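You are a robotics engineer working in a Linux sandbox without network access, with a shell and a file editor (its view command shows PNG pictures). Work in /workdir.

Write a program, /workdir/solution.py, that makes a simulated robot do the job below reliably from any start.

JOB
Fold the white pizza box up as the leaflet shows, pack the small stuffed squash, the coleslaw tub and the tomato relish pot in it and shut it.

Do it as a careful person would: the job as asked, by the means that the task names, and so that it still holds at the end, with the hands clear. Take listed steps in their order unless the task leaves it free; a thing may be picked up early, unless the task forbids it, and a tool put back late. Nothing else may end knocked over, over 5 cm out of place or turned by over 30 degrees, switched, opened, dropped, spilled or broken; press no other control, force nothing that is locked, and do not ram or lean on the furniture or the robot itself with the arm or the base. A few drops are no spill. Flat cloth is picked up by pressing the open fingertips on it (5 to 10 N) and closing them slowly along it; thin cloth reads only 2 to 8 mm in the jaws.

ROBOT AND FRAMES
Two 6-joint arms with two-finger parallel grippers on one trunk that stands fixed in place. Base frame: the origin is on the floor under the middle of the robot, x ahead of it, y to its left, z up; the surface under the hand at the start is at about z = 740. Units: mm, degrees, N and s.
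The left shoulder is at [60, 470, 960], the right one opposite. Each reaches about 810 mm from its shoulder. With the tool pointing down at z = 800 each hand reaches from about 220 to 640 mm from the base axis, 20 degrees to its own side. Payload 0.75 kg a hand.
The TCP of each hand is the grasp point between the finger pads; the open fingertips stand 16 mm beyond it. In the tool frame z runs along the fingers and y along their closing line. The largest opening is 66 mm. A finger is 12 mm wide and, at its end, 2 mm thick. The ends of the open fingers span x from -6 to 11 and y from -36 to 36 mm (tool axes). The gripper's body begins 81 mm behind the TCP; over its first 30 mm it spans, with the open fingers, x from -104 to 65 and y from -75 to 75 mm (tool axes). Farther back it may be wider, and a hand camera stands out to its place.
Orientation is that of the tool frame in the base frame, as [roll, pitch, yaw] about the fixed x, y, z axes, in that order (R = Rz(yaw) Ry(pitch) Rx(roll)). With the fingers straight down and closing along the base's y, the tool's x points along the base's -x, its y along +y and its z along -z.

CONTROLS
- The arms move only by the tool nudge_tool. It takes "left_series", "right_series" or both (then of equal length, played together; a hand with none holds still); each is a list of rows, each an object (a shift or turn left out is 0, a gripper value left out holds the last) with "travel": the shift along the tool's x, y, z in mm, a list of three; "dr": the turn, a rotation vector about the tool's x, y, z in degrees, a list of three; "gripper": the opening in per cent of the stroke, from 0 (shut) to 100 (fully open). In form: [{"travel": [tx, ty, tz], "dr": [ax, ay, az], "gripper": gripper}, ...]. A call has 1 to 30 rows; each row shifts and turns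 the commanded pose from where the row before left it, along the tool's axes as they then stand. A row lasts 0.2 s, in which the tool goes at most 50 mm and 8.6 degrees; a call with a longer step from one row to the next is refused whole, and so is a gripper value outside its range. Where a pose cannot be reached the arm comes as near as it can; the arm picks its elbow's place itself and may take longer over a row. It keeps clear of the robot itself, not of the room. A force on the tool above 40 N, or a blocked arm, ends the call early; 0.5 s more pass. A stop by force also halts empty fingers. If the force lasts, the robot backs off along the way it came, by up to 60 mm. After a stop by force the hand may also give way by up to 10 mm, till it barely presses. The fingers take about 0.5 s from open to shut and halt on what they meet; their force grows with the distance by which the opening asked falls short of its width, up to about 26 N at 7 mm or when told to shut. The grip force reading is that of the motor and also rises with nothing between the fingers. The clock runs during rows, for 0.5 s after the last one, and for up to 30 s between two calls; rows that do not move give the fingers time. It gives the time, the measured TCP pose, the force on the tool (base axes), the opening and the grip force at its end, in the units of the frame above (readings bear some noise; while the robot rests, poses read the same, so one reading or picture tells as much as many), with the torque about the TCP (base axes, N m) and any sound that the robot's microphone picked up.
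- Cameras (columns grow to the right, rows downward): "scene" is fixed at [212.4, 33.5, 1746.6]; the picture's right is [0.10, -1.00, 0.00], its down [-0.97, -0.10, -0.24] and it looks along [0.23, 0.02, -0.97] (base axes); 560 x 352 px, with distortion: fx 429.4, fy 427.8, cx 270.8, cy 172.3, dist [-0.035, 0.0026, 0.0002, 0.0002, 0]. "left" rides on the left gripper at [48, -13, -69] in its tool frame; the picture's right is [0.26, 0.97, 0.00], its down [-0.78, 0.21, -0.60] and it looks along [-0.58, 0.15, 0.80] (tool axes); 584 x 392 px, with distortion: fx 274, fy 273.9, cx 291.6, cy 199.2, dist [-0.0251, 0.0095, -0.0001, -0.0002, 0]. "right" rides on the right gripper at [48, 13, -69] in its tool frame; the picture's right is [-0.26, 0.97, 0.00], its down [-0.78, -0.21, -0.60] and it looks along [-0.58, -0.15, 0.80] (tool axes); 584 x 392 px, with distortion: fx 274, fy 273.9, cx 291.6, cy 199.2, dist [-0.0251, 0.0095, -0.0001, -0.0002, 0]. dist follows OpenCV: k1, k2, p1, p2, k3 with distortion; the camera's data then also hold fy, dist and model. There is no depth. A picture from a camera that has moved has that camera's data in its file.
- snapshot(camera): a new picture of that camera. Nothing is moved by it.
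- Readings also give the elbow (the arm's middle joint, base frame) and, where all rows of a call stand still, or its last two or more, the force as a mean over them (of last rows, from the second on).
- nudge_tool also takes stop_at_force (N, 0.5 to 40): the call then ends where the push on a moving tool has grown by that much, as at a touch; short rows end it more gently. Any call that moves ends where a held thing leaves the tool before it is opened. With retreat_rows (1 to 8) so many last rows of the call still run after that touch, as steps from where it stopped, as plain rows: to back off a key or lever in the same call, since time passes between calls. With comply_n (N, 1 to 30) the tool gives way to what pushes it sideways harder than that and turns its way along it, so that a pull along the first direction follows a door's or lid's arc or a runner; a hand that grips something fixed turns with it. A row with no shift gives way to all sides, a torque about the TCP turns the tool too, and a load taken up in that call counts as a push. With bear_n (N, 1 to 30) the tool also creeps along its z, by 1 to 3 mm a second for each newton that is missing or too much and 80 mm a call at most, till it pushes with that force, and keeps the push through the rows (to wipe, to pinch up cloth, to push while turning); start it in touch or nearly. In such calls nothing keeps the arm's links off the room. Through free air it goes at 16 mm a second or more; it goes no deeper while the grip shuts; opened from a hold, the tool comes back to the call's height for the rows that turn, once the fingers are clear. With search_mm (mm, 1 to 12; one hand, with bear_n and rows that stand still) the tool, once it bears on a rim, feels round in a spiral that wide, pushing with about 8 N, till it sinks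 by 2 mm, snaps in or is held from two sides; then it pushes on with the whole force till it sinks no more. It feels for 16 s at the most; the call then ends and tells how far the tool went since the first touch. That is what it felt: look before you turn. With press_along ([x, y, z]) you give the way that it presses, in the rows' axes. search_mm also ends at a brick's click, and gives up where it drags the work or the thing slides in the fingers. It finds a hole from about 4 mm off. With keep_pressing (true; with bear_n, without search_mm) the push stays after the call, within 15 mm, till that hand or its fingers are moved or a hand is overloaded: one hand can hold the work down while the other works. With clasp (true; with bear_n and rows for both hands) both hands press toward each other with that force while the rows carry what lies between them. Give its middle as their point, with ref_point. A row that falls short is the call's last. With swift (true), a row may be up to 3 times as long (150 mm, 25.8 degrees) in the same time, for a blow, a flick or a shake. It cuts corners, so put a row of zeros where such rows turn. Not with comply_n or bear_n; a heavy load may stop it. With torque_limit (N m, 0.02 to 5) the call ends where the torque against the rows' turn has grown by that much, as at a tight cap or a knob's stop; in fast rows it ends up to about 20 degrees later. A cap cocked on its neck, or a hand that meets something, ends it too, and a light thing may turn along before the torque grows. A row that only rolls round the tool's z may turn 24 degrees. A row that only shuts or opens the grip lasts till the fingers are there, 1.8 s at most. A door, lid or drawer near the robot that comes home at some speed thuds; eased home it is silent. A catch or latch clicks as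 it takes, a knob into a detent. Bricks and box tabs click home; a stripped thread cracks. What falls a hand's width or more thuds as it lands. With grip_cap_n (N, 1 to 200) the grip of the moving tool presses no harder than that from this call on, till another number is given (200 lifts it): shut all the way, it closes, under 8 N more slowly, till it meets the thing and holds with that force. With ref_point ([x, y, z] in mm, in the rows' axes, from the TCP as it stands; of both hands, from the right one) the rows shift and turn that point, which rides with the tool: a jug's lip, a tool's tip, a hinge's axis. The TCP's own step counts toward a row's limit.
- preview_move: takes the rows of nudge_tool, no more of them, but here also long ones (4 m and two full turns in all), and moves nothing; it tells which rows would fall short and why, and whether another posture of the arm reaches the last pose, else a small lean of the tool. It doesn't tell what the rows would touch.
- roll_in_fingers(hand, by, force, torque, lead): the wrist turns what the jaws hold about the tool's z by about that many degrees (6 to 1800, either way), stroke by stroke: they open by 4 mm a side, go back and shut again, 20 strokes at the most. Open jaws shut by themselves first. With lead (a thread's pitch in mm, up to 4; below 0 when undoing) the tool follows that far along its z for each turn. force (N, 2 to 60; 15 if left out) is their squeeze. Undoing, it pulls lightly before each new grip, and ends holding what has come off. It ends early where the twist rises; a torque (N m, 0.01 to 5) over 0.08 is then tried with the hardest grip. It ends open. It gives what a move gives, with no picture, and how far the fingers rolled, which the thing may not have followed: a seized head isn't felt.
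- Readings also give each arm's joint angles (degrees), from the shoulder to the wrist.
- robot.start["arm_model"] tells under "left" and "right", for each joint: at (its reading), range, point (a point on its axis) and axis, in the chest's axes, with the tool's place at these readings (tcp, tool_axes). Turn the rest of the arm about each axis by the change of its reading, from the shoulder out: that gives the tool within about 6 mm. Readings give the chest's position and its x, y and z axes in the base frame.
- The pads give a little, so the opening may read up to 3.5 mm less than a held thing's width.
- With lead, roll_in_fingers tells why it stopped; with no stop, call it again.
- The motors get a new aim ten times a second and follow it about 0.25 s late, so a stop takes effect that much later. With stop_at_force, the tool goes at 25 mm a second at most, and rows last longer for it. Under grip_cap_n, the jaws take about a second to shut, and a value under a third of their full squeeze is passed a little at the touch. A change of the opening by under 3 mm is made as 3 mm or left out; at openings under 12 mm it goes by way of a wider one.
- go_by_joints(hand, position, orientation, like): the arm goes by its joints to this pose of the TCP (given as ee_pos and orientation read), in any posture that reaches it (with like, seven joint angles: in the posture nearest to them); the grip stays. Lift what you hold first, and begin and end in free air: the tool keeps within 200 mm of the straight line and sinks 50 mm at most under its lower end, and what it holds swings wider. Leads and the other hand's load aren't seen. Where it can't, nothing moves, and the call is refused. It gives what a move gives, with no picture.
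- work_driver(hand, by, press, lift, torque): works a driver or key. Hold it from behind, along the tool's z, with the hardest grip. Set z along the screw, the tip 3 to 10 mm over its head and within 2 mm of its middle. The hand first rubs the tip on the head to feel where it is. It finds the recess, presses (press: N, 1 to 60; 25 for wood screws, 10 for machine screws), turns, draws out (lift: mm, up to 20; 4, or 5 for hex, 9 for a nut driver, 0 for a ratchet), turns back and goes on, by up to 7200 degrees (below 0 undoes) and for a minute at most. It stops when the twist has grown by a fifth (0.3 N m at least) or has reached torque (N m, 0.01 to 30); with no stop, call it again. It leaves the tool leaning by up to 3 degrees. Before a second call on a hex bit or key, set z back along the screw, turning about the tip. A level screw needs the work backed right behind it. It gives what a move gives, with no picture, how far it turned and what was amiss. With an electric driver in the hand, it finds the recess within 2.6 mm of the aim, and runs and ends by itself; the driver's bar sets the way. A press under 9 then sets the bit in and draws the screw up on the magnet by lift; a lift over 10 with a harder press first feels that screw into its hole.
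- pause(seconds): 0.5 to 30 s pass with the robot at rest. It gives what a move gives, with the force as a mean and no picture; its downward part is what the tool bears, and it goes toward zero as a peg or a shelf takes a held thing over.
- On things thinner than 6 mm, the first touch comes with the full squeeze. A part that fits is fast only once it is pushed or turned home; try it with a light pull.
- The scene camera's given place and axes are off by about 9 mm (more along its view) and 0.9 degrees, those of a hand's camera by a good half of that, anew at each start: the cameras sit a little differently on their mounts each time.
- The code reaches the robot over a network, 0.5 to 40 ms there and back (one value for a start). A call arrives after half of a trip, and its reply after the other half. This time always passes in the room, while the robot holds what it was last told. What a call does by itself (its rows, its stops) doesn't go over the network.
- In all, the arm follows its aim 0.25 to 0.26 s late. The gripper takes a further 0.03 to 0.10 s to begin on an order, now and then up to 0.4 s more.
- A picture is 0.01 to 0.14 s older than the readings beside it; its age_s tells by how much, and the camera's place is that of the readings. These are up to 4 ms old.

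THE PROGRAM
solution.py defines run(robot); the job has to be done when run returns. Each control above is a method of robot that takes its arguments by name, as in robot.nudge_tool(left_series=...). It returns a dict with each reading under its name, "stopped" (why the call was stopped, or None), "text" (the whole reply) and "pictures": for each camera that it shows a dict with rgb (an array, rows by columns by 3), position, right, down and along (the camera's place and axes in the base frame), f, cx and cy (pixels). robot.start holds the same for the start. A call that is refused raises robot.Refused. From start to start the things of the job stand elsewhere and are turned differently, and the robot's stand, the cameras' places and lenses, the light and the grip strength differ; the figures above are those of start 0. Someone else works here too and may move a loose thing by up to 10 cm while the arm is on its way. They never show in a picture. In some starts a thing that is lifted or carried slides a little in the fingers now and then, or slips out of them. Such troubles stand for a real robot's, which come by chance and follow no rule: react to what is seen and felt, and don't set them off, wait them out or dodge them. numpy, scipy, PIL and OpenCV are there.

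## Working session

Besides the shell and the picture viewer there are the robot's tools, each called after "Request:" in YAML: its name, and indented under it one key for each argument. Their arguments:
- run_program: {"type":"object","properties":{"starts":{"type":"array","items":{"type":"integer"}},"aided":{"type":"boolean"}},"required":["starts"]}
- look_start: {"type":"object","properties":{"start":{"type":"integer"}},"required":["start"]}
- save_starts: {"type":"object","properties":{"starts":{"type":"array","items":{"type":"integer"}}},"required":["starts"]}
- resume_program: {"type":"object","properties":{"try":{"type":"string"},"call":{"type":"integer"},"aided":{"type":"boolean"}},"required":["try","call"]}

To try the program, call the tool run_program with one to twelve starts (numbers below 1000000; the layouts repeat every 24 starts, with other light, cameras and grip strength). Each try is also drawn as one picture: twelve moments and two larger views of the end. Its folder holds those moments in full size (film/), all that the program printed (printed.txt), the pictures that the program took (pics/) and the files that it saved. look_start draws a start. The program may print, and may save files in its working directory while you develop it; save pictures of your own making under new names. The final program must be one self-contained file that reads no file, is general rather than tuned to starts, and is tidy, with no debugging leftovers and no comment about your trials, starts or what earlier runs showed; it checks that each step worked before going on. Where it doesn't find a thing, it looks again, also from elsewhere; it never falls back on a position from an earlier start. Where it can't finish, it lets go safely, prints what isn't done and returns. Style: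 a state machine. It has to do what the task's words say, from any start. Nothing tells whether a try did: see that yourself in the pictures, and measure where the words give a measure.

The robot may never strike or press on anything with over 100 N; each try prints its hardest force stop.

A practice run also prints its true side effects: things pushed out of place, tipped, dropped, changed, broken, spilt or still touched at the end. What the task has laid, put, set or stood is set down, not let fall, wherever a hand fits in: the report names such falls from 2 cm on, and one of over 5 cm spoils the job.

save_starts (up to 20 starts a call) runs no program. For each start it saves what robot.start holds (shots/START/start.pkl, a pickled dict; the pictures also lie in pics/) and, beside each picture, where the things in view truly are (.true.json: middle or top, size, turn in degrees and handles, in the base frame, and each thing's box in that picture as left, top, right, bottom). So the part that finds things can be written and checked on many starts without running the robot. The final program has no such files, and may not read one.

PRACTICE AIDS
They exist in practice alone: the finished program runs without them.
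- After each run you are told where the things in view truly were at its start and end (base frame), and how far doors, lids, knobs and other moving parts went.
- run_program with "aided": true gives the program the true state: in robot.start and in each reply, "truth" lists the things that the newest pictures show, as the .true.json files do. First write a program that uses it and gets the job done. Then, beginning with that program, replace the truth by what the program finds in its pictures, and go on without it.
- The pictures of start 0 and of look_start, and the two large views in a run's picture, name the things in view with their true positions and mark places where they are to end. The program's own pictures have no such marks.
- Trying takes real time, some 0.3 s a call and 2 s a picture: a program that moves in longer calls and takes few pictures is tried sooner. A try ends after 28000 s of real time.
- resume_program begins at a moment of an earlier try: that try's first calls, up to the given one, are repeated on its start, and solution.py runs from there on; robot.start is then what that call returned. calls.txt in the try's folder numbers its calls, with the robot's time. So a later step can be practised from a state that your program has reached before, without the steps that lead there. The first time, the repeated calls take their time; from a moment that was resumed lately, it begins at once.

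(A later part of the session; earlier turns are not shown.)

Request:
run_program:
  starts: [0,31,26,16,9,27,37,8,6,10,15,17]
  aided: true

```text
start 0: the program ran to its end; ended at 1918 s after 1007 calls; force stops 1, the hardest at 40 N; side effects: none; picture: runs/093_start0/film.png
truly, at the start (base frame, mm): white pizza box middle [437.0, -16.0, 741.0], turned 175.0 degrees; small stuffed squash middle [590.0, 323.0, 768.0], turned -76.0 degrees; white pizza box inside top [437.0, -17.0, 743.0], turned 175.0 degrees; coleslaw tub middle [473.0, 294.0, 769.0], turned -76.0 degrees; tomato relish pot middle [399.0, 275.0, 765.0], turned -76.0 degrees; white pizza box right side middle [311.0, -5.0, 741.0], turned to 0.0 degrees (shut 90.0, open 0.0); white pizza box right back ear middle [302.0, -116.0, 741.0], turned to 0.0 degrees (shut 90.0, open 0.0); white pizza box back wall middle [428.0, -127.0, 741.0], turned to -0.0 degrees (shut 90.0, open 0.0); white pizza box right front ear middle [321.0, 107.0, 741.0], turned to -0.0 degrees (shut 90.0, open 0.0); white pizza box front wall middle [446.0, 95.0, 741.0], turned to -0.0 degrees (shut 90.0, open 0.0); white pizza box wall top middle [449.0, 123.0, 741.0], turned to -0.0 degrees (shut 90.0, open 0.0); white pizza box right lid wing middle [303.0, -226.0, 741.0], turned to 0.0 degrees (shut 90.0, open 0.0); white pizza box lid middle [419.0, -232.0, 741.0], turned to 0.0 degrees (shut 90.0, open 0.0); white pizza box left side middle [563.0, -26.0, 741.0], turned to 0.0 degrees (shut 90.0, open 0.0); white pizza box inner wall middle [451.0, 150.0, 741.0], turned to -0.0 degrees (shut 90.0, open 0.0); white pizza box left back ear middle [553.0, -137.0, 741.0], turned to 0.0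 degrees (shut 90.0, open 0.0)
truly, at the end (base frame, mm): white pizza box middle [346.0, -294.0, 742.0], turned -179.0 degrees; small stuffed squash middle [590.0, 323.0, 768.0], turned -76.0 degrees; white pizza box inside top [346.0, -296.0, 743.0], turned -179.0 degrees; coleslaw tub middle [473.0, 294.0, 769.0], turned -76.0 degrees; tomato relish pot middle [399.0, 275.0, 765.0], turned -76.0 degrees; white pizza box inner wall middle [345.0, -194.0, 791.0], turned to 32.6 degrees (shut 90.0, open 0.0); white pizza box wall top middle [345.0, -172.0, 776.0], turned to 77.8 degrees (shut 90.0, open 0.0); white pizza box front wall middle [345.0, -189.0, 757.0], turned to 39.5 degrees (shut 90.0, open 0.0); white pizza box right front ear middle [270.0, -207.0, 769.0], turned to 79.7 degrees (shut 90.0, open 0.0); white pizza box right side middle [243.0, -296.0, 766.0], turned to 84.4 degrees (shut 90.0, open 0.0); white pizza box left side middle [450.0, -293.0, 766.0], turned to 85.5 degrees (shut 90.0, open 0.0); white pizza box left back ear middle [426.0, -386.0, 768.0], turned to 68.5 degrees (shut 90.0, open 0.0); white pizza box back wall middle [348.0, -406.0, 742.0], turned to -0.1 degrees (shut 90.0, open 0.0); cherry cheese board middle [517.0, 305.0, 745.0], turned -76.0 degrees; white pizza box lid middle [350.0, -512.0, 741.0], turned to 0.0 degrees (shut 90.0, open 0.0); pizza box leaflet middle [742.0, -145.0, 873.0], turned -97.0 degrees
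truly, parts that move: white pizza box right side turns from 90 (shut) to 0 (open) degrees: 0 at the start, 0 to 145.6 on the way, 84.4 at the end; white pizza box right back ear turns from 90 (shut) to 0 (open) degrees: 0 at the start, -21.8 to 118.6 on the way, 64.8 at the end; white pizza box back wall turns from 90 (shut) to 0 (open) degrees: -0 at the start, -2.9 to 0.4 on the way, -0.1 at the end; white pizza box right front ear turns from 90 (shut) to 0 (open) degrees: -0 at the start, -21.5 to 126.4 on the way, 79.7 at the end; white pizza box front wall turns from 90 (shut) to 0 (open) degrees: -0 at the start, -0.2 to 90.6 on the way, 39.5 at the end; white pizza box wall top turns from 90 (shut) to 0 (open) degrees: -0 at the start, -0 to 139.8 on the way, 77.8 at the end; white pizza box right lid wing turns from 90 (shut) to 0 (open) degrees: 0 at the start, 0 to 0.2 on the way, 0.2 at the end; white pizza box lid turns from 90 (shut) to 0 (open) degrees: 0 at the start, -1.4 to 0.5 on the way, 0 at the end

start 31: the program ran to its end; ended at 1179 s after 693 calls; force stops 1, the hardest at 40 N; side effects: none; picture: runs/093_start31/film.png
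truly, at the start (base frame, mm): white pizza box middle [320.0, -24.0, 741.0], turned 179.0 degrees; small stuffed squash middle [415.0, 276.0, 768.0], turned 88.0 degrees; white pizza box inside top [319.0, -26.0, 743.0], turned 179.0 degrees; coleslaw tub middle [535.0, 273.0, 769.0], turned 88.0 degrees; tomato relish pot middle [612.0, 271.0, 765.0], turned 88.0 degrees; cherry cheese board middle [490.0, 274.0, 745.0], turned 88.0 degrees; white pizza box right side middle [193.0, -22.0, 741.0], turned to -0.0 degrees (shut 90.0, open 0.0); white pizza box back wall middle [318.0, -135.0, 741.0], turned to -0.0 degrees (shut 90.0, open 0.0); white pizza box front wall middle [322.0, 87.0, 741.0], turned to -0.0 degrees (shut 90.0, open 0.0); white pizza box right back ear middle [192.0, -132.0, 741.0], turned to 0.0 degrees (shut 90.0, open 0.0); white pizza box inner wall middle [323.0, 143.0, 741.0], turned to -0.0 degrees (shut 90.0, open 0.0); white pizza box right front ear middle [196.0, 91.0, 741.0], turned to -0.0 degrees (shut 90.0, open 0.0); white pizza box wall top middle [322.0, 115.0, 741.0], turned to -0.0 degrees (shut 90.0, open 0.0); white pizza box left side middle [446.0, -26.0, 741.0], turned to 0.0 degrees (shut 90.0, open 0.0); white pizza box left back ear middle [443.0, -137.0, 741.0], turned to 0.0 degrees (shut 90.0, open 0.0); white pizza box left front ear middle [448.0, 86.0, 741.0], turned to -0.0 degrees (shut 90.0, open 0.0)
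truly, at the end (base frame, mm): white pizza box middle [365.0, -149.0, 741.0], turned 117.0 degrees; small stuffed squash middle [344.0, -109.0, 761.0], turned 118.0 degrees; white pizza box inside top [363.0, -150.0, 743.0], turned 117.0 degrees; coleslaw tub middle [411.0, -171.0, 762.0], turned -101.0 degrees; tomato relish pot middle [348.0, -198.0, 758.0], turned 16.0 degrees; white pizza box left back ear middle [329.0, -252.0, 766.0], turned to 98.5 degrees (shut 90.0, open 0.0); checked napkin middle [553.0, -705.0, 760.0], its own corners [[645.0, -662.0, 741.0], [606.0, -754.0, 741.0], [567.0, -821.0, 756.0], [454.0, -583.0, 741.0]], 30% lying open; white pizza box left lid wing middle [408.0, -237.0, 770.0], turned to 87.7 degrees (shut 90.0, open 0.0); white pizza box left side middle [412.0, -240.0, 766.0], turned to 89.3 degrees (shut 90.0, open 0.0); cherry cheese board middle [490.0, 275.0, 745.0], turned 88.0 degrees; white pizza box back wall middle [288.0, -189.0, 766.0], turned to 90.0 degrees (shut 90.0, open 0.0); white pizza box lid middle [360.0, -152.0, 790.0], turned to 90.7 degrees (shut 90.0, open 0.0)
truly, parts that move: white pizza box right side turns from 90 (shut) to 0 (open) degrees: -0 at the start, -0 to 146.8 on the way, 90.4 at the end; white pizza box back wall turns from 90 (shut) to 0 (open) degrees: -0 at the start, -1.4 to 90.9 on the way, 90 at the end; white pizza box front wall turns from 90 (shut) to 0 (open) degrees: -0 at the start, -0.2 to 90.5 on the way, 89.4 at the end; white pizza box right back ear turns from 90 (shut) to 0 (open) degrees: 0 at the start, -25.3 to 169.5 on the way, 99.4 at the end; white pizza box inner wall turns from 90 (shut) to 0 (open) degrees: -0 at the start, -2 to 109.4 on the way, 89.9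 at the end; white pizza box right front ear turns from 90 (shut) to 0 (open) degrees: -0 at the start, -24.9 to 122.4 on the way, 89.6 at the end; white pizza box wall top turns from 90 (shut) to 0 (open) degrees: -0 at the start, -0 to 139.6 on the way, 89.2 at the end; white pizza box left side turns from 90 (shut) to 0 (open) degrees: 0 at the start, 0 to 146.2 on the way, 89.3 at the end

start 26: the program ran to its end; ended at 1172 s after 695 calls; force stops 0; side effects: none; picture: runs/093_start26/film.png
truly, at the start (base frame, mm): white pizza box middle [383.0, -87.0, 741.0], turned 176.0 degrees; small stuffed squash middle [542.0, 233.0, 768.0], turned -89.0 degrees; white pizza box inside top [383.0, -88.0, 743.0], turned 176.0 degrees; coleslaw tub middle [422.0, 231.0, 769.0], turned -89.0 degrees; tomato relish pot middle [345.0, 229.0, 765.0], turned -89.0 degrees; white pizza box right side middle [258.0, -78.0, 741.0], turned to 0.0 degrees (shut 90.0, open 0.0); white pizza box right front ear middle [266.0, 34.0, 741.0], turned to -0.0 degrees (shut 90.0, open 0.0); cherry cheese board middle [467.0, 231.0, 745.0], turned -89.0 degrees; white pizza box front wall middle [391.0, 24.0, 741.0], turned to -0.0 degrees (shut 90.0, open 0.0); white pizza box right back ear middle [250.0, -188.0, 741.0], turned to 0.0 degrees (shut 90.0, open 0.0); white pizza box wall top middle [393.0, 52.0, 741.0], turned to -0.0 degrees (shut 90.0, open 0.0); white pizza box back wall middle [376.0, -198.0, 741.0], turned to -0.0 degrees (shut 90.0, open 0.0); white pizza box inner wall middle [395.0, 80.0, 741.0], turned to -0.0 degrees (shut 90.0, open 0.0); white pizza box left side middle [509.0, -95.0, 741.0], turned to 0.0 degrees (shut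 90.0, open 0.0); white pizza box left front ear middle [517.0, 17.0, 741.0], turned to -0.0 degrees (shut 90.0, open 0.0); white pizza box right lid wing middle [253.0, -299.0, 741.0], turned to 0.0 degrees (shut 90.0, open 0.0)
truly, at the end (base frame, mm): white pizza box middle [404.0, -121.0, 741.0], turned 127.0 degrees; small stuffed squash middle [369.0, -89.0, 761.0], turned 127.0 degrees; white pizza box inside top [403.0, -122.0, 743.0], turned 127.0 degrees; coleslaw tub middle [447.0, -136.0, 762.0], turned 102.0 degrees; tomato relish pot middle [396.0, -184.0, 758.0], turned 153.0 degrees; white pizza box left back ear middle [387.0, -227.0, 765.0], turned to 99.8 degrees (shut 90.0, open 0.0); checked napkin middle [603.0, -705.0, 760.0], its own corners [[695.0, -662.0, 741.0], [656.0, -754.0, 741.0], [617.0, -821.0, 756.0], [504.0, -583.0, 741.0]], 30% lying open; cherry cheese board middle [467.0, 231.0, 745.0], turned -89.0 degrees; white pizza box left side middle [466.0, -201.0, 766.0], turned to 91.1 degrees (shut 90.0, open 0.0); white pizza box back wall middle [335.0, -174.0, 766.0], turned to 88.9 degrees (shut 90.0, open 0.0)
truly, parts that move: white pizza box right side turns from 90 (shut) to 0 (open) degrees: 0 at the start, 0 to 147.9 on the way, 90.1 at the end; white pizza box right front ear turns from 90 (shut) to 0 (open) degrees: -0 at the start, -27.8 to 125 on the way, 89.6 at the end; white pizza box front wall turns from 90 (shut) to 0 (open) degrees: -0 at the start, -0.2 to 91.2 on the way, 89.5 at the end; white pizza box right back ear turns from 90 (shut) to 0 (open) degrees: 0 at the start, -27.8 to 172 on the way, 100.3 at the end; white pizza box wall top turns from 90 (shut) to 0 (open) degrees: -0 at the start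, -0 to 147.5 on the way, 82.4 at the end; white pizza box back wall turns from 90 (shut) to 0 (open) degrees: -0 at the start, -1.4 to 90.8 on the way, 88.9 at the end; white pizza box inner wall turns from 90 (shut) to 0 (open) degrees: -0 at the start, -3 to 107.4 on the way, 96.7 at the end; white pizza box left side turns from 90 (shut) to 0 (open) degrees: 0 at the start, 0 to 147.2 on the way, 91.1 at the end

start 16: the program ran to its end; ended at 2267 s after 1195 calls; force stops 4, the hardest at 40 N; side effects: none; picture: runs/093_start16/film.png
truly, at the start (base frame, mm): white pizza box middle [346.0, -91.0, 741.0], turned -173.0 degrees; small stuffed squash middle [453.0, 170.0, 768.0], turned -92.0 degrees; white pizza box inside top [347.0, -93.0, 743.0], turned -173.0 degrees; coleslaw tub middle [333.0, 175.0, 769.0], turned -92.0 degrees; tomato relish pot middle [257.0, 178.0, 765.0], turned -92.0 degrees; cherry cheese board middle [378.0, 173.0, 745.0], turned -92.0 degrees; white pizza box inner wall middle [325.0, 74.0, 741.0], turned to -0.0 degrees (shut 90.0, open 0.0); white pizza box right side middle [221.0, -107.0, 741.0], turned to 0.0 degrees (shut 90.0, open 0.0); white pizza box wall top middle [328.0, 47.0, 741.0], turned to -0.0 degrees (shut 90.0, open 0.0); white pizza box front wall middle [332.0, 19.0, 741.0], turned to -0.0 degrees (shut 90.0, open 0.0); white pizza box right front ear middle [207.0, 4.0, 741.0], turned to -0.0 degrees (shut 90.0, open 0.0); white pizza box back wall middle [361.0, -201.0, 741.0], turned to -0.0 degrees (shut 90.0, open 0.0); white pizza box right back ear middle [236.0, -217.0, 741.0], turned to 0.0 degrees (shut 90.0, open 0.0); white pizza box left front ear middle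 [457.0, 37.0, 741.0], turned to -0.0 degrees (shut 90.0, open 0.0); white pizza box left side middle [472.0, -75.0, 741.0], turned to 0.0 degrees (shut 90.0, open 0.0); white pizza box left back ear middle [486.0, -185.0, 741.0], turned to 0.0 degrees (shut 90.0, open 0.0)
truly, at the end (base frame, mm): white pizza box middle [346.0, -84.0, 741.0], turned 134.0 degrees; small stuffed squash middle [308.0, -51.0, 761.0], turned -48.0 degrees; white pizza box inside top [345.0, -86.0, 743.0], turned 134.0 degrees; coleslaw tub middle [388.0, -97.0, 762.0], turned -109.0 degrees; tomato relish pot middle [338.0, -141.0, 758.0], turned 85.0 degrees; checked napkin middle [503.0, -754.0, 760.0], its own corners [[595.0, -712.0, 741.0], [556.0, -804.0, 741.0], [517.0, -871.0, 756.0], [408.0, -655.0, 740.0]], 31% lying open; white pizza box left back ear middle [340.0, -193.0, 766.0], turned to 97.5 degrees (shut 90.0, open 0.0)
truly, parts that move: white pizza box inner wall turns from 90 (shut) to 0 (open) degrees: -0 at the start, -2.2 to 101.3 on the way, 97 at the end; white pizza box right side turns from 90 (shut) to 0 (open) degrees: 0 at the start, 0 to 147.3 on the way, 90.2 at the end; white pizza box wall top turns from 90 (shut) to 0 (open) degrees: -0 at the start, -0 to 132.4 on the way, 82.1 at the end; white pizza box front wall turns from 90 (shut) to 0 (open) degrees: -0 at the start, -0.2 to 90.5 on the way, 89.5 at the end; white pizza box right front ear turns from 90 (shut) to 0 (open) degrees: -0 at the start, -26.3 to 126.5 on the way, 89.6 at the end; white pizza box back wall turns from 90 (shut) to 0 (open) degrees: -0 at the start, -2.9 to 90 on the way, 89.1 at the end; white pizza box right back ear turns from 90 (shut) to 0 (open) degrees: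 0 at the start, -26.6 to 172 on the way, 97.2 at the end; white pizza box left front ear turns from 90 (shut) to 0 (open) degrees: -0 at the start, -28.4 to 121.9 on the way, 89.6 at the end

start 9: the program ran to its end; ended at 1086 s after 644 calls; force stops 0; side effects: none; picture: runs/093_start9/film.png
truly, at the start (base frame, mm): white pizza box middle [440.0, -197.0, 741.0], turned 166.0 degrees; small stuffed squash middle [475.0, 66.0, 768.0], turned -94.0 degrees; white pizza box inside top [439.0, -198.0, 743.0], turned 166.0 degrees; coleslaw tub middle [355.0, 74.0, 769.0], turned -94.0 degrees; tomato relish pot middle [279.0, 79.0, 765.0], turned -94.0 degrees; white pizza box right back ear middle [291.0, -273.0, 741.0], turned to 0.0 degrees (shut 90.0, open 0.0); white pizza box right side middle [317.0, -166.0, 741.0], turned to 0.0 degrees (shut 90.0, open 0.0); white pizza box back wall middle [413.0, -305.0, 741.0], turned to -0.0 degrees (shut 90.0, open 0.0); cherry cheese board middle [400.0, 71.0, 745.0], turned -94.0 degrees; white pizza box right lid wing middle [273.0, -382.0, 741.0], turned to 0.0 degrees (shut 90.0, open 0.0); white pizza box lid middle [387.0, -407.0, 741.0], turned to 0.0 degrees (shut 90.0, open 0.0); white pizza box right front ear middle [345.0, -57.0, 741.0], turned to -0.0 degrees (shut 90.0, open 0.0); white pizza box front wall middle [467.0, -89.0, 741.0], turned to -0.0 degrees (shut 90.0, open 0.0); white pizza box left back ear middle [535.0, -335.0, 741.0], turned to 0.0 degrees (shut 90.0, open 0.0); white pizza box left side middle [562.0, -227.0, 741.0], turned to 0.0 degrees (shut 90.0, open 0.0); white pizza box wall top middle [474.0, -62.0, 741.0], turned to -0.0 degrees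 (shut 90.0, open 0.0)
truly, at the end (base frame, mm): white pizza box middle [364.0, -168.0, 741.0], turned 115.0 degrees; small stuffed squash middle [336.0, -129.0, 761.0], turned 115.0 degrees; white pizza box inside top [363.0, -169.0, 743.0], turned 115.0 degrees; coleslaw tub middle [405.0, -195.0, 762.0], turned 50.0 degrees; tomato relish pot middle [342.0, -223.0, 758.0], turned 62.0 degrees; white pizza box left back ear middle [323.0, -269.0, 766.0], turned to 96.1 degrees (shut 90.0, open 0.0); white pizza box left lid wing middle [403.0, -258.0, 770.0], turned to 87.9 degrees (shut 90.0, open 0.0); white pizza box left side middle [408.0, -260.0, 766.0], turned to 90.3 degrees (shut 90.0, open 0.0); white pizza box back wall middle [286.0, -205.0, 766.0], turned to 89.0 degrees (shut 90.0, open 0.0); white pizza box lid middle [359.0, -171.0, 789.0], turned to 92.1 degrees (shut 90.0, open 0.0); pizza box leaflet middle [688.0, -350.0, 873.0], turned -94.0 degrees
truly, parts that move: white pizza box right back ear turns from 90 (shut) to 0 (open) degrees: 0 at the start, -28.2 to 171.6 on the way, 96 at the end; white pizza box right side turns from 90 (shut) to 0 (open) degrees: 0 at the start, 0 to 148.2 on the way, 90.5 at the end; white pizza box back wall turns from 90 (shut) to 0 (open) degrees: -0 at the start, -1.1 to 89.8 on the way, 89 at the end; white pizza box right lid wing turns from 90 (shut) to 0 (open) degrees: 0 at the start, 0 to 93.5 on the way, 88 at the end; white pizza box lid turns from 90 (shut) to 0 (open) degrees: 0 at the start, -0.5 to 92.1 on the way, 92.1 at the end; white pizza box right front ear turns from 90 (shut) to 0 (open) degrees: -0 at the start, -27.8 to 122.8 on the way, 89.6 at the end; white pizza box front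 wall turns from 90 (shut) to 0 (open) degrees: -0 at the start, -0.2 to 90.5 on the way, 89.4 at the end; white pizza box left back ear turns from 90 (shut) to 0 (open) degrees: 0 at the start, -28 to 167.5 on the way, 96.1 at the end

start 27: the program ran to its end; ended at 1212 s after 748 calls; force stops 0; side effects: none; picture: runs/093_start27/film.png
truly, at the start (base frame, mm): white pizza box middle [396.0, -75.0, 741.0], turned 169.0 degrees; small stuffed squash middle [540.0, 224.0, 768.0], turned -95.0 degrees; white pizza box inside top [396.0, -76.0, 743.0], turned 169.0 degrees; coleslaw tub middle [420.0, 234.0, 769.0], turned -95.0 degrees; tomato relish pot middle [343.0, 241.0, 765.0], turned -95.0 degrees; white pizza box right side middle [273.0, -50.0, 741.0], turned to 0.0 degrees (shut 90.0, open 0.0); white pizza box front wall middle [418.0, 35.0, 741.0], turned to -0.0 degrees (shut 90.0, open 0.0); white pizza box right front ear middle [294.0, 60.0, 741.0], turned to -0.0 degrees (shut 90.0, open 0.0); white pizza box wall top middle [423.0, 62.0, 741.0], turned to -0.0 degrees (shut 90.0, open 0.0); white pizza box back wall middle [375.0, -184.0, 741.0], turned to -0.0 degrees (shut 90.0, open 0.0); white pizza box right back ear middle [251.0, -159.0, 741.0], turned to 0.0 degrees (shut 90.0, open 0.0); white pizza box inner wall middle [429.0, 89.0, 741.0], turned to -0.0 degrees (shut 90.0, open 0.0); white pizza box left side middle [520.0, -99.0, 741.0], turned to 0.0 degrees (shut 90.0, open 0.0); white pizza box left front ear middle [542.0, 11.0, 741.0], turned to -0.0 degrees (shut 90.0, open 0.0); white pizza box left back ear middle [499.0, -207.0, 741.0], turned to 0.0 degrees (shut 90.0, open 0.0); white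 pizza box lid middle [354.0, -288.0, 741.0], turned to -0.0 degrees (shut 90.0, open 0.0)
truly, at the end (base frame, mm): white pizza box middle [412.0, -121.0, 741.0], turned 126.0 degrees; small stuffed squash middle [386.0, -80.0, 761.0], turned -55.0 degrees; white pizza box inside top [410.0, -122.0, 743.0], turned 126.0 degrees; coleslaw tub middle [456.0, -132.0, 762.0], turned 94.0 degrees; tomato relish pot middle [403.0, -174.0, 758.0], turned 145.0 degrees; white pizza box left back ear middle [392.0, -227.0, 765.0], turned to 100.7 degrees (shut 90.0, open 0.0); checked napkin middle [603.0, -705.0, 760.0], its own corners [[695.0, -662.0, 741.0], [656.0, -754.0, 741.0], [617.0, -821.0, 756.0], [504.0, -583.0, 741.0]], 30% lying open; cherry cheese board middle [465.0, 230.0, 745.0], turned -95.0 degrees; white pizza box back wall middle [342.0, -171.0, 766.0], turned to 90.8 degrees (shut 90.0, open 0.0); white pizza box left side middle [471.0, -203.0, 766.0], turned to 91.1 degrees (shut 90.0, open 0.0)
truly, parts that move: white pizza box right side turns from 90 (shut) to 0 (open) degrees: 0 at the start, 0 to 144.9 on the way, 90.8 at the end; white pizza box front wall turns from 90 (shut) to 0 (open) degrees: -0 at the start, -0.2 to 91.2 on the way, 89.4 at the end; white pizza box right front ear turns from 90 (shut) to 0 (open) degrees: -0 at the start, -19.8 to 126.6 on the way, 89.6 at the end; white pizza box wall top turns from 90 (shut) to 0 (open) degrees: -0 at the start, -0 to 146 on the way, 87.7 at the end; white pizza box back wall turns from 90 (shut) to 0 (open) degrees: -0 at the start, -1 to 91.1 on the way, 90.8 at the end; white pizza box right back ear turns from 90 (shut) to 0 (open) degrees: 0 at the start, -20.1 to 168.4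 on the way, 99.9 at the end; white pizza box inner wall turns from 90 (shut) to 0 (open) degrees: -0 at the start, -2.1 to 102.2 on the way, 91.5 at the end; white pizza box left side turns from 90 (shut) to 0 (open) degrees: 0 at the start, 0 to 145.6 on the way, 91.1 at the end

start 37: the program ran to its end; ended at 1639 s after 900 calls; force stops 2, the hardest at 42 N; side effects: none; picture: runs/093_start37/film.png
truly, at the start (base frame, mm): white pizza box middle [411.0, -48.0, 741.0], turned -157.0 degrees; small stuffed squash middle [504.0, 229.0, 768.0], turned -86.0 degrees; white pizza box inside top [412.0, -50.0, 743.0], turned -157.0 degrees; coleslaw tub middle [385.0, 221.0, 769.0], turned -86.0 degrees; tomato relish pot middle [308.0, 216.0, 765.0], turned -86.0 degrees; cherry cheese board middle [430.0, 224.0, 745.0], turned -86.0 degrees; white pizza box right front ear middle [252.0, 7.0, 741.0], turned to -0.0 degrees (shut 90.0, open 0.0); white pizza box right side middle [295.0, -97.0, 741.0], turned to 0.0 degrees (shut 90.0, open 0.0); white pizza box front wall middle [368.0, 54.0, 741.0], turned to -0.0 degrees (shut 90.0, open 0.0); white pizza box inner wall middle [347.0, 105.0, 741.0], turned to -0.0 degrees (shut 90.0, open 0.0); white pizza box wall top middle [357.0, 80.0, 741.0], turned to -0.0 degrees (shut 90.0, open 0.0); white pizza box right back ear middle [338.0, -199.0, 741.0], turned to 0.0 degrees (shut 90.0, open 0.0); white pizza box left front ear middle [484.0, 104.0, 741.0], turned to -0.0 degrees (shut 90.0, open 0.0); white pizza box back wall middle [454.0, -151.0, 741.0], turned to -0.0 degrees (shut 90.0, open 0.0); white pizza box left side middle [528.0, 0.0, 741.0], turned to 0.0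 degrees (shut 90.0, open 0.0); white pizza box right lid wing middle [390.0, -297.0, 741.0], turned to 0.0 degrees (shut 90.0, open 0.0)
truly, at the end (base frame, mm): white pizza box middle [383.0, -170.0, 741.0], turned 113.0 degrees; small stuffed squash middle [360.0, -130.0, 761.0], turned 112.0 degrees; white pizza box inside top [381.0, -170.0, 743.0], turned 113.0 degrees; coleslaw tub middle [425.0, -197.0, 762.0], turned 99.0 degrees; tomato relish pot middle [363.0, -222.0, 758.0], turned 148.0 degrees; white pizza box left back ear middle [340.0, -268.0, 765.0], turned to 100.6 degrees (shut 90.0, open 0.0); checked napkin middle [553.0, -704.0, 760.0], its own corners [[645.0, -662.0, 741.0], [606.0, -754.0, 741.0], [567.0, -821.0, 756.0], [454.0, -583.0, 741.0]], 30% lying open; white pizza box left lid wing middle [420.0, -260.0, 768.0], turned to 88.0 degrees (shut 90.0, open 0.0); white pizza box left side middle [423.0, -262.0, 766.0], turned to 91.1 degrees (shut 90.0, open 0.0); white pizza box back wall middle [304.0, -204.0, 766.0], turned to 90.5 degrees (shut 90.0, open 0.0); cherry cheese board middle [430.0, 224.0, 745.0], turned -86.0 degrees; white pizza box lid middle [379.0, -171.0, 787.0], turned to 91.7 degrees (shut 90.0, open 0.0)
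truly, parts that move: white pizza box right front ear turns from 90 (shut) to 0 (open) degrees: -0 at the start, -25.7 to 129.9 on the way, 89.6 at the end; white pizza box right side turns from 90 (shut) to 0 (open) degrees: 0 at the start, 0 to 147 on the way, 90.2 at the end; white pizza box front wall turns from 90 (shut) to 0 (open) degrees: -0 at the start, -0.3 to 90.5 on the way, 89.4 at the end; white pizza box inner wall turns from 90 (shut) to 0 (open) degrees: -0 at the start, -3.3 to 96.3 on the way, 88.1 at the end; white pizza box wall top turns from 90 (shut) to 0 (open) degrees: -0 at the start, -0 to 150.5 on the way, 91 at the end; white pizza box right back ear turns from 90 (shut) to 0 (open) degrees: 0 at the start, -26 to 172 on the way, 100.8 at the end; white pizza box left front ear turns from 90 (shut) to 0 (open) degrees: -0 at the start, -25.4 to 121 on the way, 89.6 at the end; white pizza box back wall turns from 90 (shut) to 0 (open) degrees: -0 at the start, -2.5 to 90.9 on the way, 90.5 at the end

start 8: the program ran to its end; ended at 1057 s after 626 calls; force stops 0; side effects: none; picture: runs/093_start8/film.png
truly, at the start (base frame, mm): white pizza box middle [327.0, -151.0, 741.0], turned -150.0 degrees; small stuffed squash middle [446.0, 137.0, 768.0], turned -95.0 degrees; white pizza box inside top [328.0, -153.0, 743.0], turned -150.0 degrees; coleslaw tub middle [326.0, 146.0, 769.0], turned -95.0 degrees; tomato relish pot middle [249.0, 152.0, 765.0], turned -95.0 degrees; white pizza box back wall middle [383.0, -248.0, 741.0], turned to -0.0 degrees (shut 90.0, open 0.0); white pizza box left back ear middle [492.0, -184.0, 741.0], turned to 0.0 degrees (shut 90.0, open 0.0); white pizza box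 left side middle [436.0, -88.0, 741.0], turned to 0.0 degrees (shut 90.0, open 0.0); white pizza box right back ear middle [274.0, -310.0, 741.0], turned to 0.0 degrees (shut 90.0, open 0.0); white pizza box right side middle [218.0, -215.0, 741.0], turned to 0.0 degrees (shut 90.0, open 0.0); white pizza box lid middle [436.0, -339.0, 741.0], turned to 0.0 degrees (shut 90.0, open 0.0); white pizza box front wall middle [271.0, -55.0, 741.0], turned to -0.0 degrees (shut 90.0, open 0.0); cherry cheese board middle [371.0, 143.0, 745.0], turned -95.0 degrees; white pizza box left lid wing middle [538.0, -284.0, 741.0], turned to 0.0 degrees (shut 90.0, open 0.0); white pizza box inner wall middle [243.0, -7.0, 741.0], turned to -0.0 degrees (shut 90.0, open 0.0); white pizza box wall top middle [257.0, -31.0, 741.0], turned to -0.0 degrees (shut 90.0, open 0.0)
truly, at the end (base frame, mm): white pizza box middle [369.0, -177.0, 741.0], turned 117.0 degrees; small stuffed squash middle [339.0, -142.0, 761.0], turned 116.0 degrees; white pizza box inside top [367.0, -178.0, 743.0], turned 117.0 degrees; coleslaw tub middle [412.0, -201.0, 762.0], turned 158.0 degrees; tomato relish pot middle [354.0, -223.0, 758.0], turned -109.0 degrees; white pizza box left back ear middle [331.0, -279.0, 765.0], turned to 97.9 degrees (shut 90.0, open 0.0); white pizza box left lid wing middle [411.0, -266.0, 768.0], turned to 88.0 degrees (shut 90.0, open 0.0); white pizza box left side middle [414.0, -267.0, 766.0], turned to 91.2 degrees (shut 90.0, open 0.0); checked napkin middle [503.0, -805.0, 760.0], its own corners [[595.0, -762.0, 741.0], [556.0, -854.0, 741.0], [517.0, -921.0, 756.0], [404.0, -683.0, 741.0]], 30% lying open; white pizza box back wall middle [292.0, -216.0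, 766.0], turned to 90.1 degrees (shut 90.0, open 0.0); white pizza box lid middle [365.0, -179.0, 787.0], turned to 92.2 degrees (shut 90.0, open 0.0)
truly, parts that move: white pizza box back wall turns from 90 (shut) to 0 (open) degrees: -0 at the start, -0.6 to 91.3 on the way, 90.1 at the end; white pizza box left back ear turns from 90 (shut) to 0 (open) degrees: 0 at the start, -35 to 168.2 on the way, 97.9 at the end; white pizza box left side turns from 90 (shut) to 0 (open) degrees: 0 at the start, 0 to 150.1 on the way, 91.2 at the end; white pizza box right back ear turns from 90 (shut) to 0 (open) degrees: 0 at the start, -21.1 to 172 on the way, 97.8 at the end; white pizza box right side turns from 90 (shut) to 0 (open) degrees: 0 at the start, 0 to 145.3 on the way, 90.7 at the end; white pizza box lid turns from 90 (shut) to 0 (open) degrees: 0 at the start, -0.5 to 92.2 on the way, 92.2 at the end; white pizza box front wall turns from 90 (shut) to 0 (open) degrees: -0 at the start, -0.2 to 90.5 on the way, 89.4 at the end; white pizza box left lid wing turns from 90 (shut) to 0 (open) degrees: 0 at the start, 0 to 93.5 on the way, 88 at the end

start 6: the program ran to its end; ended at 1903 s after 982 calls; force stops 1, the hardest at 40 N; side effects: none; picture: runs/093_start6/film.png
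truly, at the start (base frame, mm): white pizza box middle [410.0, -210.0, 741.0], turned -177.0 degrees; small stuffed squash middle [480.0, 126.0, 768.0], turned -86.0 degrees; white pizza box inside top [410.0, -212.0, 743.0], turned -177.0 degrees; coleslaw tub middle [361.0, 117.0, 769.0], turned -86.0 degrees; tomato relish pot middle [284.0, 111.0, 765.0], turned -86.0 degrees; white pizza box right front ear middle [278.0, -105.0, 741.0], turned to -0.0 degrees (shut 90.0, open 0.0); white pizza box front wall middle [404.0, -99.0, 741.0], turned to -0.0 degrees (shut 90.0, open 0.0); white pizza box right side middle [284.0, -217.0, 741.0], turned to 0.0 degrees (shut 90.0, open 0.0); white pizza box wall top middle [402.0, -71.0, 741.0], turned to -0.0 degrees (shut 90.0, open 0.0); white pizza box inner wall middle [400.0, -44.0, 741.0], turned to -0.0 degrees (shut 90.0, open 0.0); cherry cheese board middle [406.0, 120.0, 745.0], turned -86.0 degrees; white pizza box right back ear middle [290.0, -327.0, 741.0], turned to 0.0 degrees (shut 90.0, open 0.0); white pizza box back wall middle [416.0, -321.0, 741.0], turned to -0.0 degrees (shut 90.0, open 0.0); white pizza box left front ear middle [529.0, -91.0, 741.0], turned to -0.0 degrees (shut 90.0, open 0.0); white pizza box left side middle [536.0, -203.0, 741.0], turned to 0.0 degrees (shut 90.0, open 0.0); white pizza box left back ear middle [542.0, -313.0, 741.0], turned to 0.0 degrees (shut 90.0, open 0.0)
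truly, at the end (base frame, mm): white pizza box middle [451.0, -360.0, 742.0], turned -142.0 degrees; small stuffed squash middle [480.0, 126.0, 768.0], turned -86.0 degrees; white pizza box inside top [452.0, -362.0, 743.0], turned -142.0 degrees; coleslaw tub middle [361.0, 117.0, 769.0], turned -86.0 degrees; tomato relish pot middle [284.0, 111.0, 765.0], turned -86.0 degrees; white pizza box inner wall middle [387.0, -278.0, 792.0], turned to 30.9 degrees (shut 90.0, open 0.0); white pizza box wall top middle [375.0, -262.0, 774.0], turned to 74.8 degrees (shut 90.0, open 0.0); white pizza box front wall middle [386.0, -277.0, 756.0], turned to 36.9 degrees (shut 90.0, open 0.0); white pizza box left front ear middle [456.0, -242.0, 770.0], turned to 76.2 degrees (shut 90.0, open 0.0); white pizza box right front ear middle [336.0, -336.0, 769.0], turned to 77.6 degrees (shut 90.0, open 0.0); white pizza box left side middle [534.0, -296.0, 766.0], turned to 82.4 degrees (shut 90.0, open 0.0); white pizza box right side middle [369.0, -425.0, 766.0], turned to 83.5 degrees (shut 90.0, open 0.0); white pizza box left back ear middle [573.0, -386.0, 769.0], turned to 64.6 degrees (shut 90.0, open 0.0); white pizza box right back ear middle [447.0, -483.0, 769.0], turned to 66.6 degrees (shut 90.0, open 0.0); white pizza box back wall middle [520.0, -448.0, 742.0], turned to -0.0 degrees (shut 90.0, open 0.0); cherry cheese board middle [406.0, 120.0, 745.0], turned -86.0 degrees
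truly, parts that move: white pizza box right front ear turns from 90 (shut) to 0 (open) degrees: -0 at the start, -16.8 to 123.8 on the way, 77.6 at the end; white pizza box front wall turns from 90 (shut) to 0 (open) degrees: -0 at the start, -0.2 to 91.6 on the way, 36.9 at the end; white pizza box right side turns from 90 (shut) to 0 (open) degrees: 0 at the start, 0 to 143.7 on the way, 83.5 at the end; white pizza box wall top turns from 90 (shut) to 0 (open) degrees: -0 at the start, -0.1 to 133.4 on the way, 74.8 at the end; white pizza box inner wall turns from 90 (shut) to 0 (open) degrees: -0 at the start, -2.4 to 62.4 on the way, 30.9 at the end; white pizza box right back ear turns from 90 (shut) to 0 (open) degrees: 0 at the start, -17.1 to 121.5 on the way, 66.6 at the end; white pizza box back wall turns from 90 (shut) to 0 (open) degrees: -0 at the start, -3.1 to 0.4 on the way, -0 at the end; white pizza box left front ear turns from 90 (shut) to 0 (open) degrees: -0 at the start, -14.3 to 119.9 on the way, 76.2 at the end

start 10: the program ran to its end; ended at 1128 s after 663 calls; force stops 1, the hardest at 40 N; side effects: none; picture: runs/093_start10/film.png
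truly, at the start (base frame, mm): white pizza box middle [411.0, -145.0, 741.0], turned 175.0 degrees; small stuffed squash middle [485.0, 149.0, 768.0], turned -89.0 degrees; white pizza box inside top [411.0, -147.0, 743.0], turned 175.0 degrees; coleslaw tub middle [365.0, 147.0, 769.0], turned -89.0 degrees; tomato relish pot middle [288.0, 146.0, 765.0], turned -89.0 degrees; white pizza box right side middle [286.0, -133.0, 741.0], turned to 0.0 degrees (shut 90.0, open 0.0); white pizza box right back ear middle [275.0, -244.0, 741.0], turned to 0.0 degrees (shut 90.0, open 0.0); white pizza box right front ear middle [296.0, -21.0, 741.0], turned to -0.0 degrees (shut 90.0, open 0.0); white pizza box back wall middle [401.0, -256.0, 741.0], turned to -0.0 degrees (shut 90.0, open 0.0); white pizza box front wall middle [422.0, -35.0, 741.0], turned to -0.0 degrees (shut 90.0, open 0.0); white pizza box wall top middle [424.0, -7.0, 741.0], turned to -0.0 degrees (shut 90.0, open 0.0); cherry cheese board middle [410.0, 148.0, 745.0], turned -89.0 degrees; white pizza box inner wall middle [427.0, 20.0, 741.0], turned to -0.0 degrees (shut 90.0, open 0.0); white pizza box left side middle [537.0, -157.0, 741.0], turned to 0.0 degrees (shut 90.0, open 0.0); white pizza box right lid wing middle [275.0, -354.0, 741.0], turned to 0.0 degrees (shut 90.0, open 0.0); white pizza box lid middle [391.0, -362.0, 741.0], turned to 0.0 degrees (shut 90.0, open 0.0)
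truly, at the end (base frame, mm): white pizza box middle [364.0, -134.0, 741.0], turned 118.0 degrees; small stuffed squash middle [339.0, -99.0, 761.0], turned 119.0 degrees; white pizza box inside top [362.0, -134.0, 743.0], turned 118.0 degrees; coleslaw tub middle [408.0, -158.0, 762.0], turned 165.0 degrees; tomato relish pot middle [343.0, -192.0, 758.0], turned 69.0 degrees; white pizza box left back ear middle [329.0, -237.0, 766.0], turned to 98.8 degrees (shut 90.0, open 0.0); white pizza box left side middle [411.0, -224.0, 766.0], turned to 89.3 degrees (shut 90.0, open 0.0); checked napkin middle [553.0, -804.0, 760.0], its own corners [[645.0, -762.0, 741.0], [606.0, -854.0, 741.0], [567.0, -921.0, 756.0], [454.0, -683.0, 741.0]], 30% lying open; white pizza box back wall middle [287.0, -174.0, 766.0], turned to 90.1 degrees (shut 90.0, open 0.0)
truly, parts that move: white pizza box right side turns from 90 (shut) to 0 (open) degrees: 0 at the start, 0 to 145.3 on the way, 90.6 at the end; white pizza box right back ear turns from 90 (shut) to 0 (open) degrees: 0 at the start, -21 to 172 on the way, 100.8 at the end; white pizza box right front ear turns from 90 (shut) to 0 (open) degrees: -0 at the start, -20.7 to 116.3 on the way, 89.6 at the end; white pizza box back wall turns from 90 (shut) to 0 (open) degrees: -0 at the start, -1.3 to 90.9 on the way, 90.1 at the end; white pizza box front wall turns from 90 (shut) to 0 (open) degrees: -0 at the start, -0.2 to 90.5 on the way, 89.4 at the end; white pizza box wall top turns from 90 (shut) to 0 (open) degrees: -0 at the start, -0 to 144.4 on the way, 90 at the end; white pizza box inner wall turns from 90 (shut) to 0 (open) degrees: -0 at the start, -1.7 to 101.5 on the way, 89.1 at the end; white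 pizza box left side turns from 90 (shut) to 0 (open) degrees: 0 at the start, 0 to 148.5 on the way, 89.3 at the end

start 15: the program ran to its end; ended at 1081 s after 656 calls; force stops 0; side effects: none; picture: runs/093_start15/film.png
truly, at the start (base frame, mm): white pizza box middle [427.0, -47.0, 741.0], turned -160.0 degrees; small stuffed squash middle [555.0, 247.0, 768.0], turned -105.0 degrees; white pizza box inside top [427.0, -48.0, 743.0], turned -160.0 degrees; coleslaw tub middle [439.0, 277.0, 769.0], turned -105.0 degrees; tomato relish pot middle [365.0, 297.0, 765.0], turned -105.0 degrees; white pizza box right side middle [308.0, -90.0, 741.0], turned to 0.0 degrees (shut 90.0, open 0.0); white pizza box right front ear middle [269.0, 15.0, 741.0], turned to -0.0 degrees (shut 90.0, open 0.0); white pizza box front wall middle [388.0, 58.0, 741.0], turned to -0.0 degrees (shut 90.0, open 0.0); white pizza box wall top middle [378.0, 84.0, 741.0], turned to -0.0 degrees (shut 90.0, open 0.0); white pizza box right back ear middle [347.0, -194.0, 741.0], turned to 0.0 degrees (shut 90.0, open 0.0); white pizza box inner wall middle [369.0, 110.0, 741.0], turned to -0.0 degrees (shut 90.0, open 0.0); white pizza box back wall middle [465.0, -151.0, 741.0], turned to -0.0 degrees (shut 90.0, open 0.0); white pizza box left side middle [545.0, -3.0, 741.0], turned to 0.0 degrees (shut 90.0, open 0.0); white pizza box left front ear middle [506.0, 103.0, 741.0], turned to -0.0 degrees (shut 90.0, open 0.0); cherry cheese board middle [483.0, 266.0, 745.0], turned -105.0 degrees; white pizza box left back ear middle [583.0, -107.0, 741.0], turned to 0.0 degrees (shut 90.0, open 0.0)
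truly, at the end (base frame, mm): white pizza box middle [379.0, -169.0, 741.0], turned 116.0 degrees; small stuffed squash middle [362.0, -130.0, 761.0], turned -63.0 degrees; white pizza box inside top [378.0, -170.0, 743.0], turned 116.0 degrees; coleslaw tub middle [423.0, -195.0, 762.0], turned 64.0 degrees; tomato relish pot middle [364.0, -225.0, 758.0], turned 116.0 degrees; white pizza box left back ear middle [342.0, -270.0, 766.0], turned to 100.9 degrees (shut 90.0, open 0.0); white pizza box left lid wing middle [420.0, -258.0, 769.0], turned to 88.0 degrees (shut 90.0, open 0.0); white pizza box left side middle [424.0, -260.0, 766.0], turned to 90.7 degrees (shut 90.0, open 0.0); checked napkin middle [603.0, -655.0, 760.0], its own corners [[695.0, -612.0, 741.0], [656.0, -704.0, 741.0], [617.0, -771.0, 756.0], [504.0, -533.0, 741.0]], 30% lying open; cherry cheese board middle [483.0, 266.0, 745.0], turned -105.0 degrees; white pizza box back wall middle [301.0, -208.0, 766.0], turned to 89.4 degrees (shut 90.0, open 0.0); white pizza box lid middle [374.0, -172.0, 788.0], turned to 92.3 degrees (shut 90.0, open 0.0)
truly, parts that move: white pizza box right side turns from 90 (shut) to 0 (open) degrees: 0 at the start, 0 to 145.7 on the way, 91.2 at the end; white pizza box right front ear turns from 90 (shut) to 0 (open) degrees: -0 at the start, -21.6 to 124.1 on the way, 89.6 at the end; white pizza box front wall turns from 90 (shut) to 0 (open) degrees: -0 at the start, -0.2 to 90.5 on the way, 89.5 at the end; white pizza box wall top turns from 90 (shut) to 0 (open) degrees: -0 at the start, -0 to 144 on the way, 82.4 at the end; white pizza box right back ear turns from 90 (shut) to 0 (open) degrees: 0 at the start, -21.9 to 172 on the way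, 100.9 at the end; white pizza box inner wall turns from 90 (shut) to 0 (open) degrees: -0 at the start, -2.4 to 106.1 on the way, 96.6 at the end; white pizza box back wall turns from 90 (shut) to 0 (open) degrees: -0 at the start, -0.7 to 90.9 on the way, 89.4 at the end; white pizza box left side turns from 90 (shut) to 0 (open) degrees: 0 at the start, 0 to 148.6 on the way, 90.7 at the end

start 17: the program ran to its end; ended at 1119 s after 668 calls; force stops 1, the hardest at 40 N; side effects: none; picture: runs/093_start17/film.png
truly, at the start (base frame, mm): white pizza box middle [366.0, -7.0, 741.0], turned -167.0 degrees; small stuffed squash middle [273.0, 270.0, 768.0], turned 93.0 degrees; white pizza box inside top [367.0, -9.0, 743.0], turned -167.0 degrees; coleslaw tub middle [393.0, 278.0, 769.0], turned 93.0 degrees; tomato relish pot middle [470.0, 282.0, 765.0], turned 93.0 degrees; cherry cheese board middle [348.0, 275.0, 745.0], turned 93.0 degrees; white pizza box right side middle [244.0, -36.0, 741.0], turned to 0.0 degrees (shut 90.0, open 0.0); white pizza box inner wall middle [328.0, 155.0, 741.0], turned to -0.0 degrees (shut 90.0, open 0.0); white pizza box left front ear middle [463.0, 131.0, 741.0], turned to -0.0 degrees (shut 90.0, open 0.0); white pizza box right front ear middle [218.0, 74.0, 741.0], turned to -0.0 degrees (shut 90.0, open 0.0); white pizza box wall top middle [335.0, 128.0, 741.0], turned to -0.0 degrees (shut 90.0, open 0.0); white pizza box front wall middle [341.0, 101.0, 741.0], turned to -0.0 degrees (shut 90.0, open 0.0); white pizza box right back ear middle [269.0, -144.0, 741.0], turned to 0.0 degrees (shut 90.0, open 0.0); white pizza box back wall middle [392.0, -115.0, 741.0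], turned to -0.0 degrees (shut 90.0, open 0.0); white pizza box left side middle [489.0, 22.0, 741.0], turned to 0.0 degrees (shut 90.0, open 0.0); white pizza box right lid wing middle [304.0, -248.0, 741.0], turned to 0.0 degrees (shut 90.0, open 0.0)
truly, at the end (base frame, mm): white pizza box middle [370.0, -138.0, 741.0], turned 118.0 degrees; small stuffed squash middle [348.0, -97.0, 761.0], turned 118.0 degrees; white pizza box inside top [369.0, -139.0, 743.0], turned 118.0 degrees; coleslaw tub middle [409.0, -162.0, 762.0], turned -94.0 degrees; tomato relish pot middle [361.0, -185.0, 758.0], turned 61.0 degrees; checked napkin middle [503.0, -705.0, 760.0], its own corners [[595.0, -662.0, 741.0], [556.0, -754.0, 741.0], [517.0, -821.0, 756.0], [404.0, -583.0, 741.0]], 30% lying open; cherry cheese board middle [348.0, 275.0, 745.0], turned 93.0 degrees; white pizza box left back ear middle [335.0, -240.0, 766.0], turned to 98.7 degrees (shut 90.0, open 0.0); white pizza box left side middle [417.0, -228.0, 766.0], turned to 89.8 degrees (shut 90.0, open 0.0); white pizza box back wall middle [293.0, -178.0, 766.0], turned to 90.0 degrees (shut 90.0, open 0.0)
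truly, parts that move: white pizza box right side turns from 90 (shut) to 0 (open) degrees: 0 at the start, 0 to 145.9 on the way, 90.1 at the end; white pizza box inner wall turns from 90 (shut) to 0 (open) degrees: -0 at the start, -3.3 to 102.2 on the way, 87.3 at the end; white pizza box left front ear turns from 90 (shut) to 0 (open) degrees: -0 at the start, -25.8 to 121.3 on the way, 89.6 at the end; white pizza box right front ear turns from 90 (shut) to 0 (open) degrees: -0 at the start, -22.5 to 110.3 on the way, 89.6 at the end; white pizza box wall top turns from 90 (shut) to 0 (open) degrees: -0 at the start, -0 to 148 on the way, 91.9 at the end; white pizza box front wall turns from 90 (shut) to 0 (open) degrees: -0 at the start, -0.2 to 90.5 on the way, 89.4 at the end; white pizza box right back ear turns from 90 (shut) to 0 (open) degrees: 0 at the start, -22.8 to 170.3 on the way, 99.9 at the end; white pizza box back wall turns from 90 (shut) to 0 (open) degrees: -0 at the start, -0.5 to 90.8 on the way, 90 at the end
```

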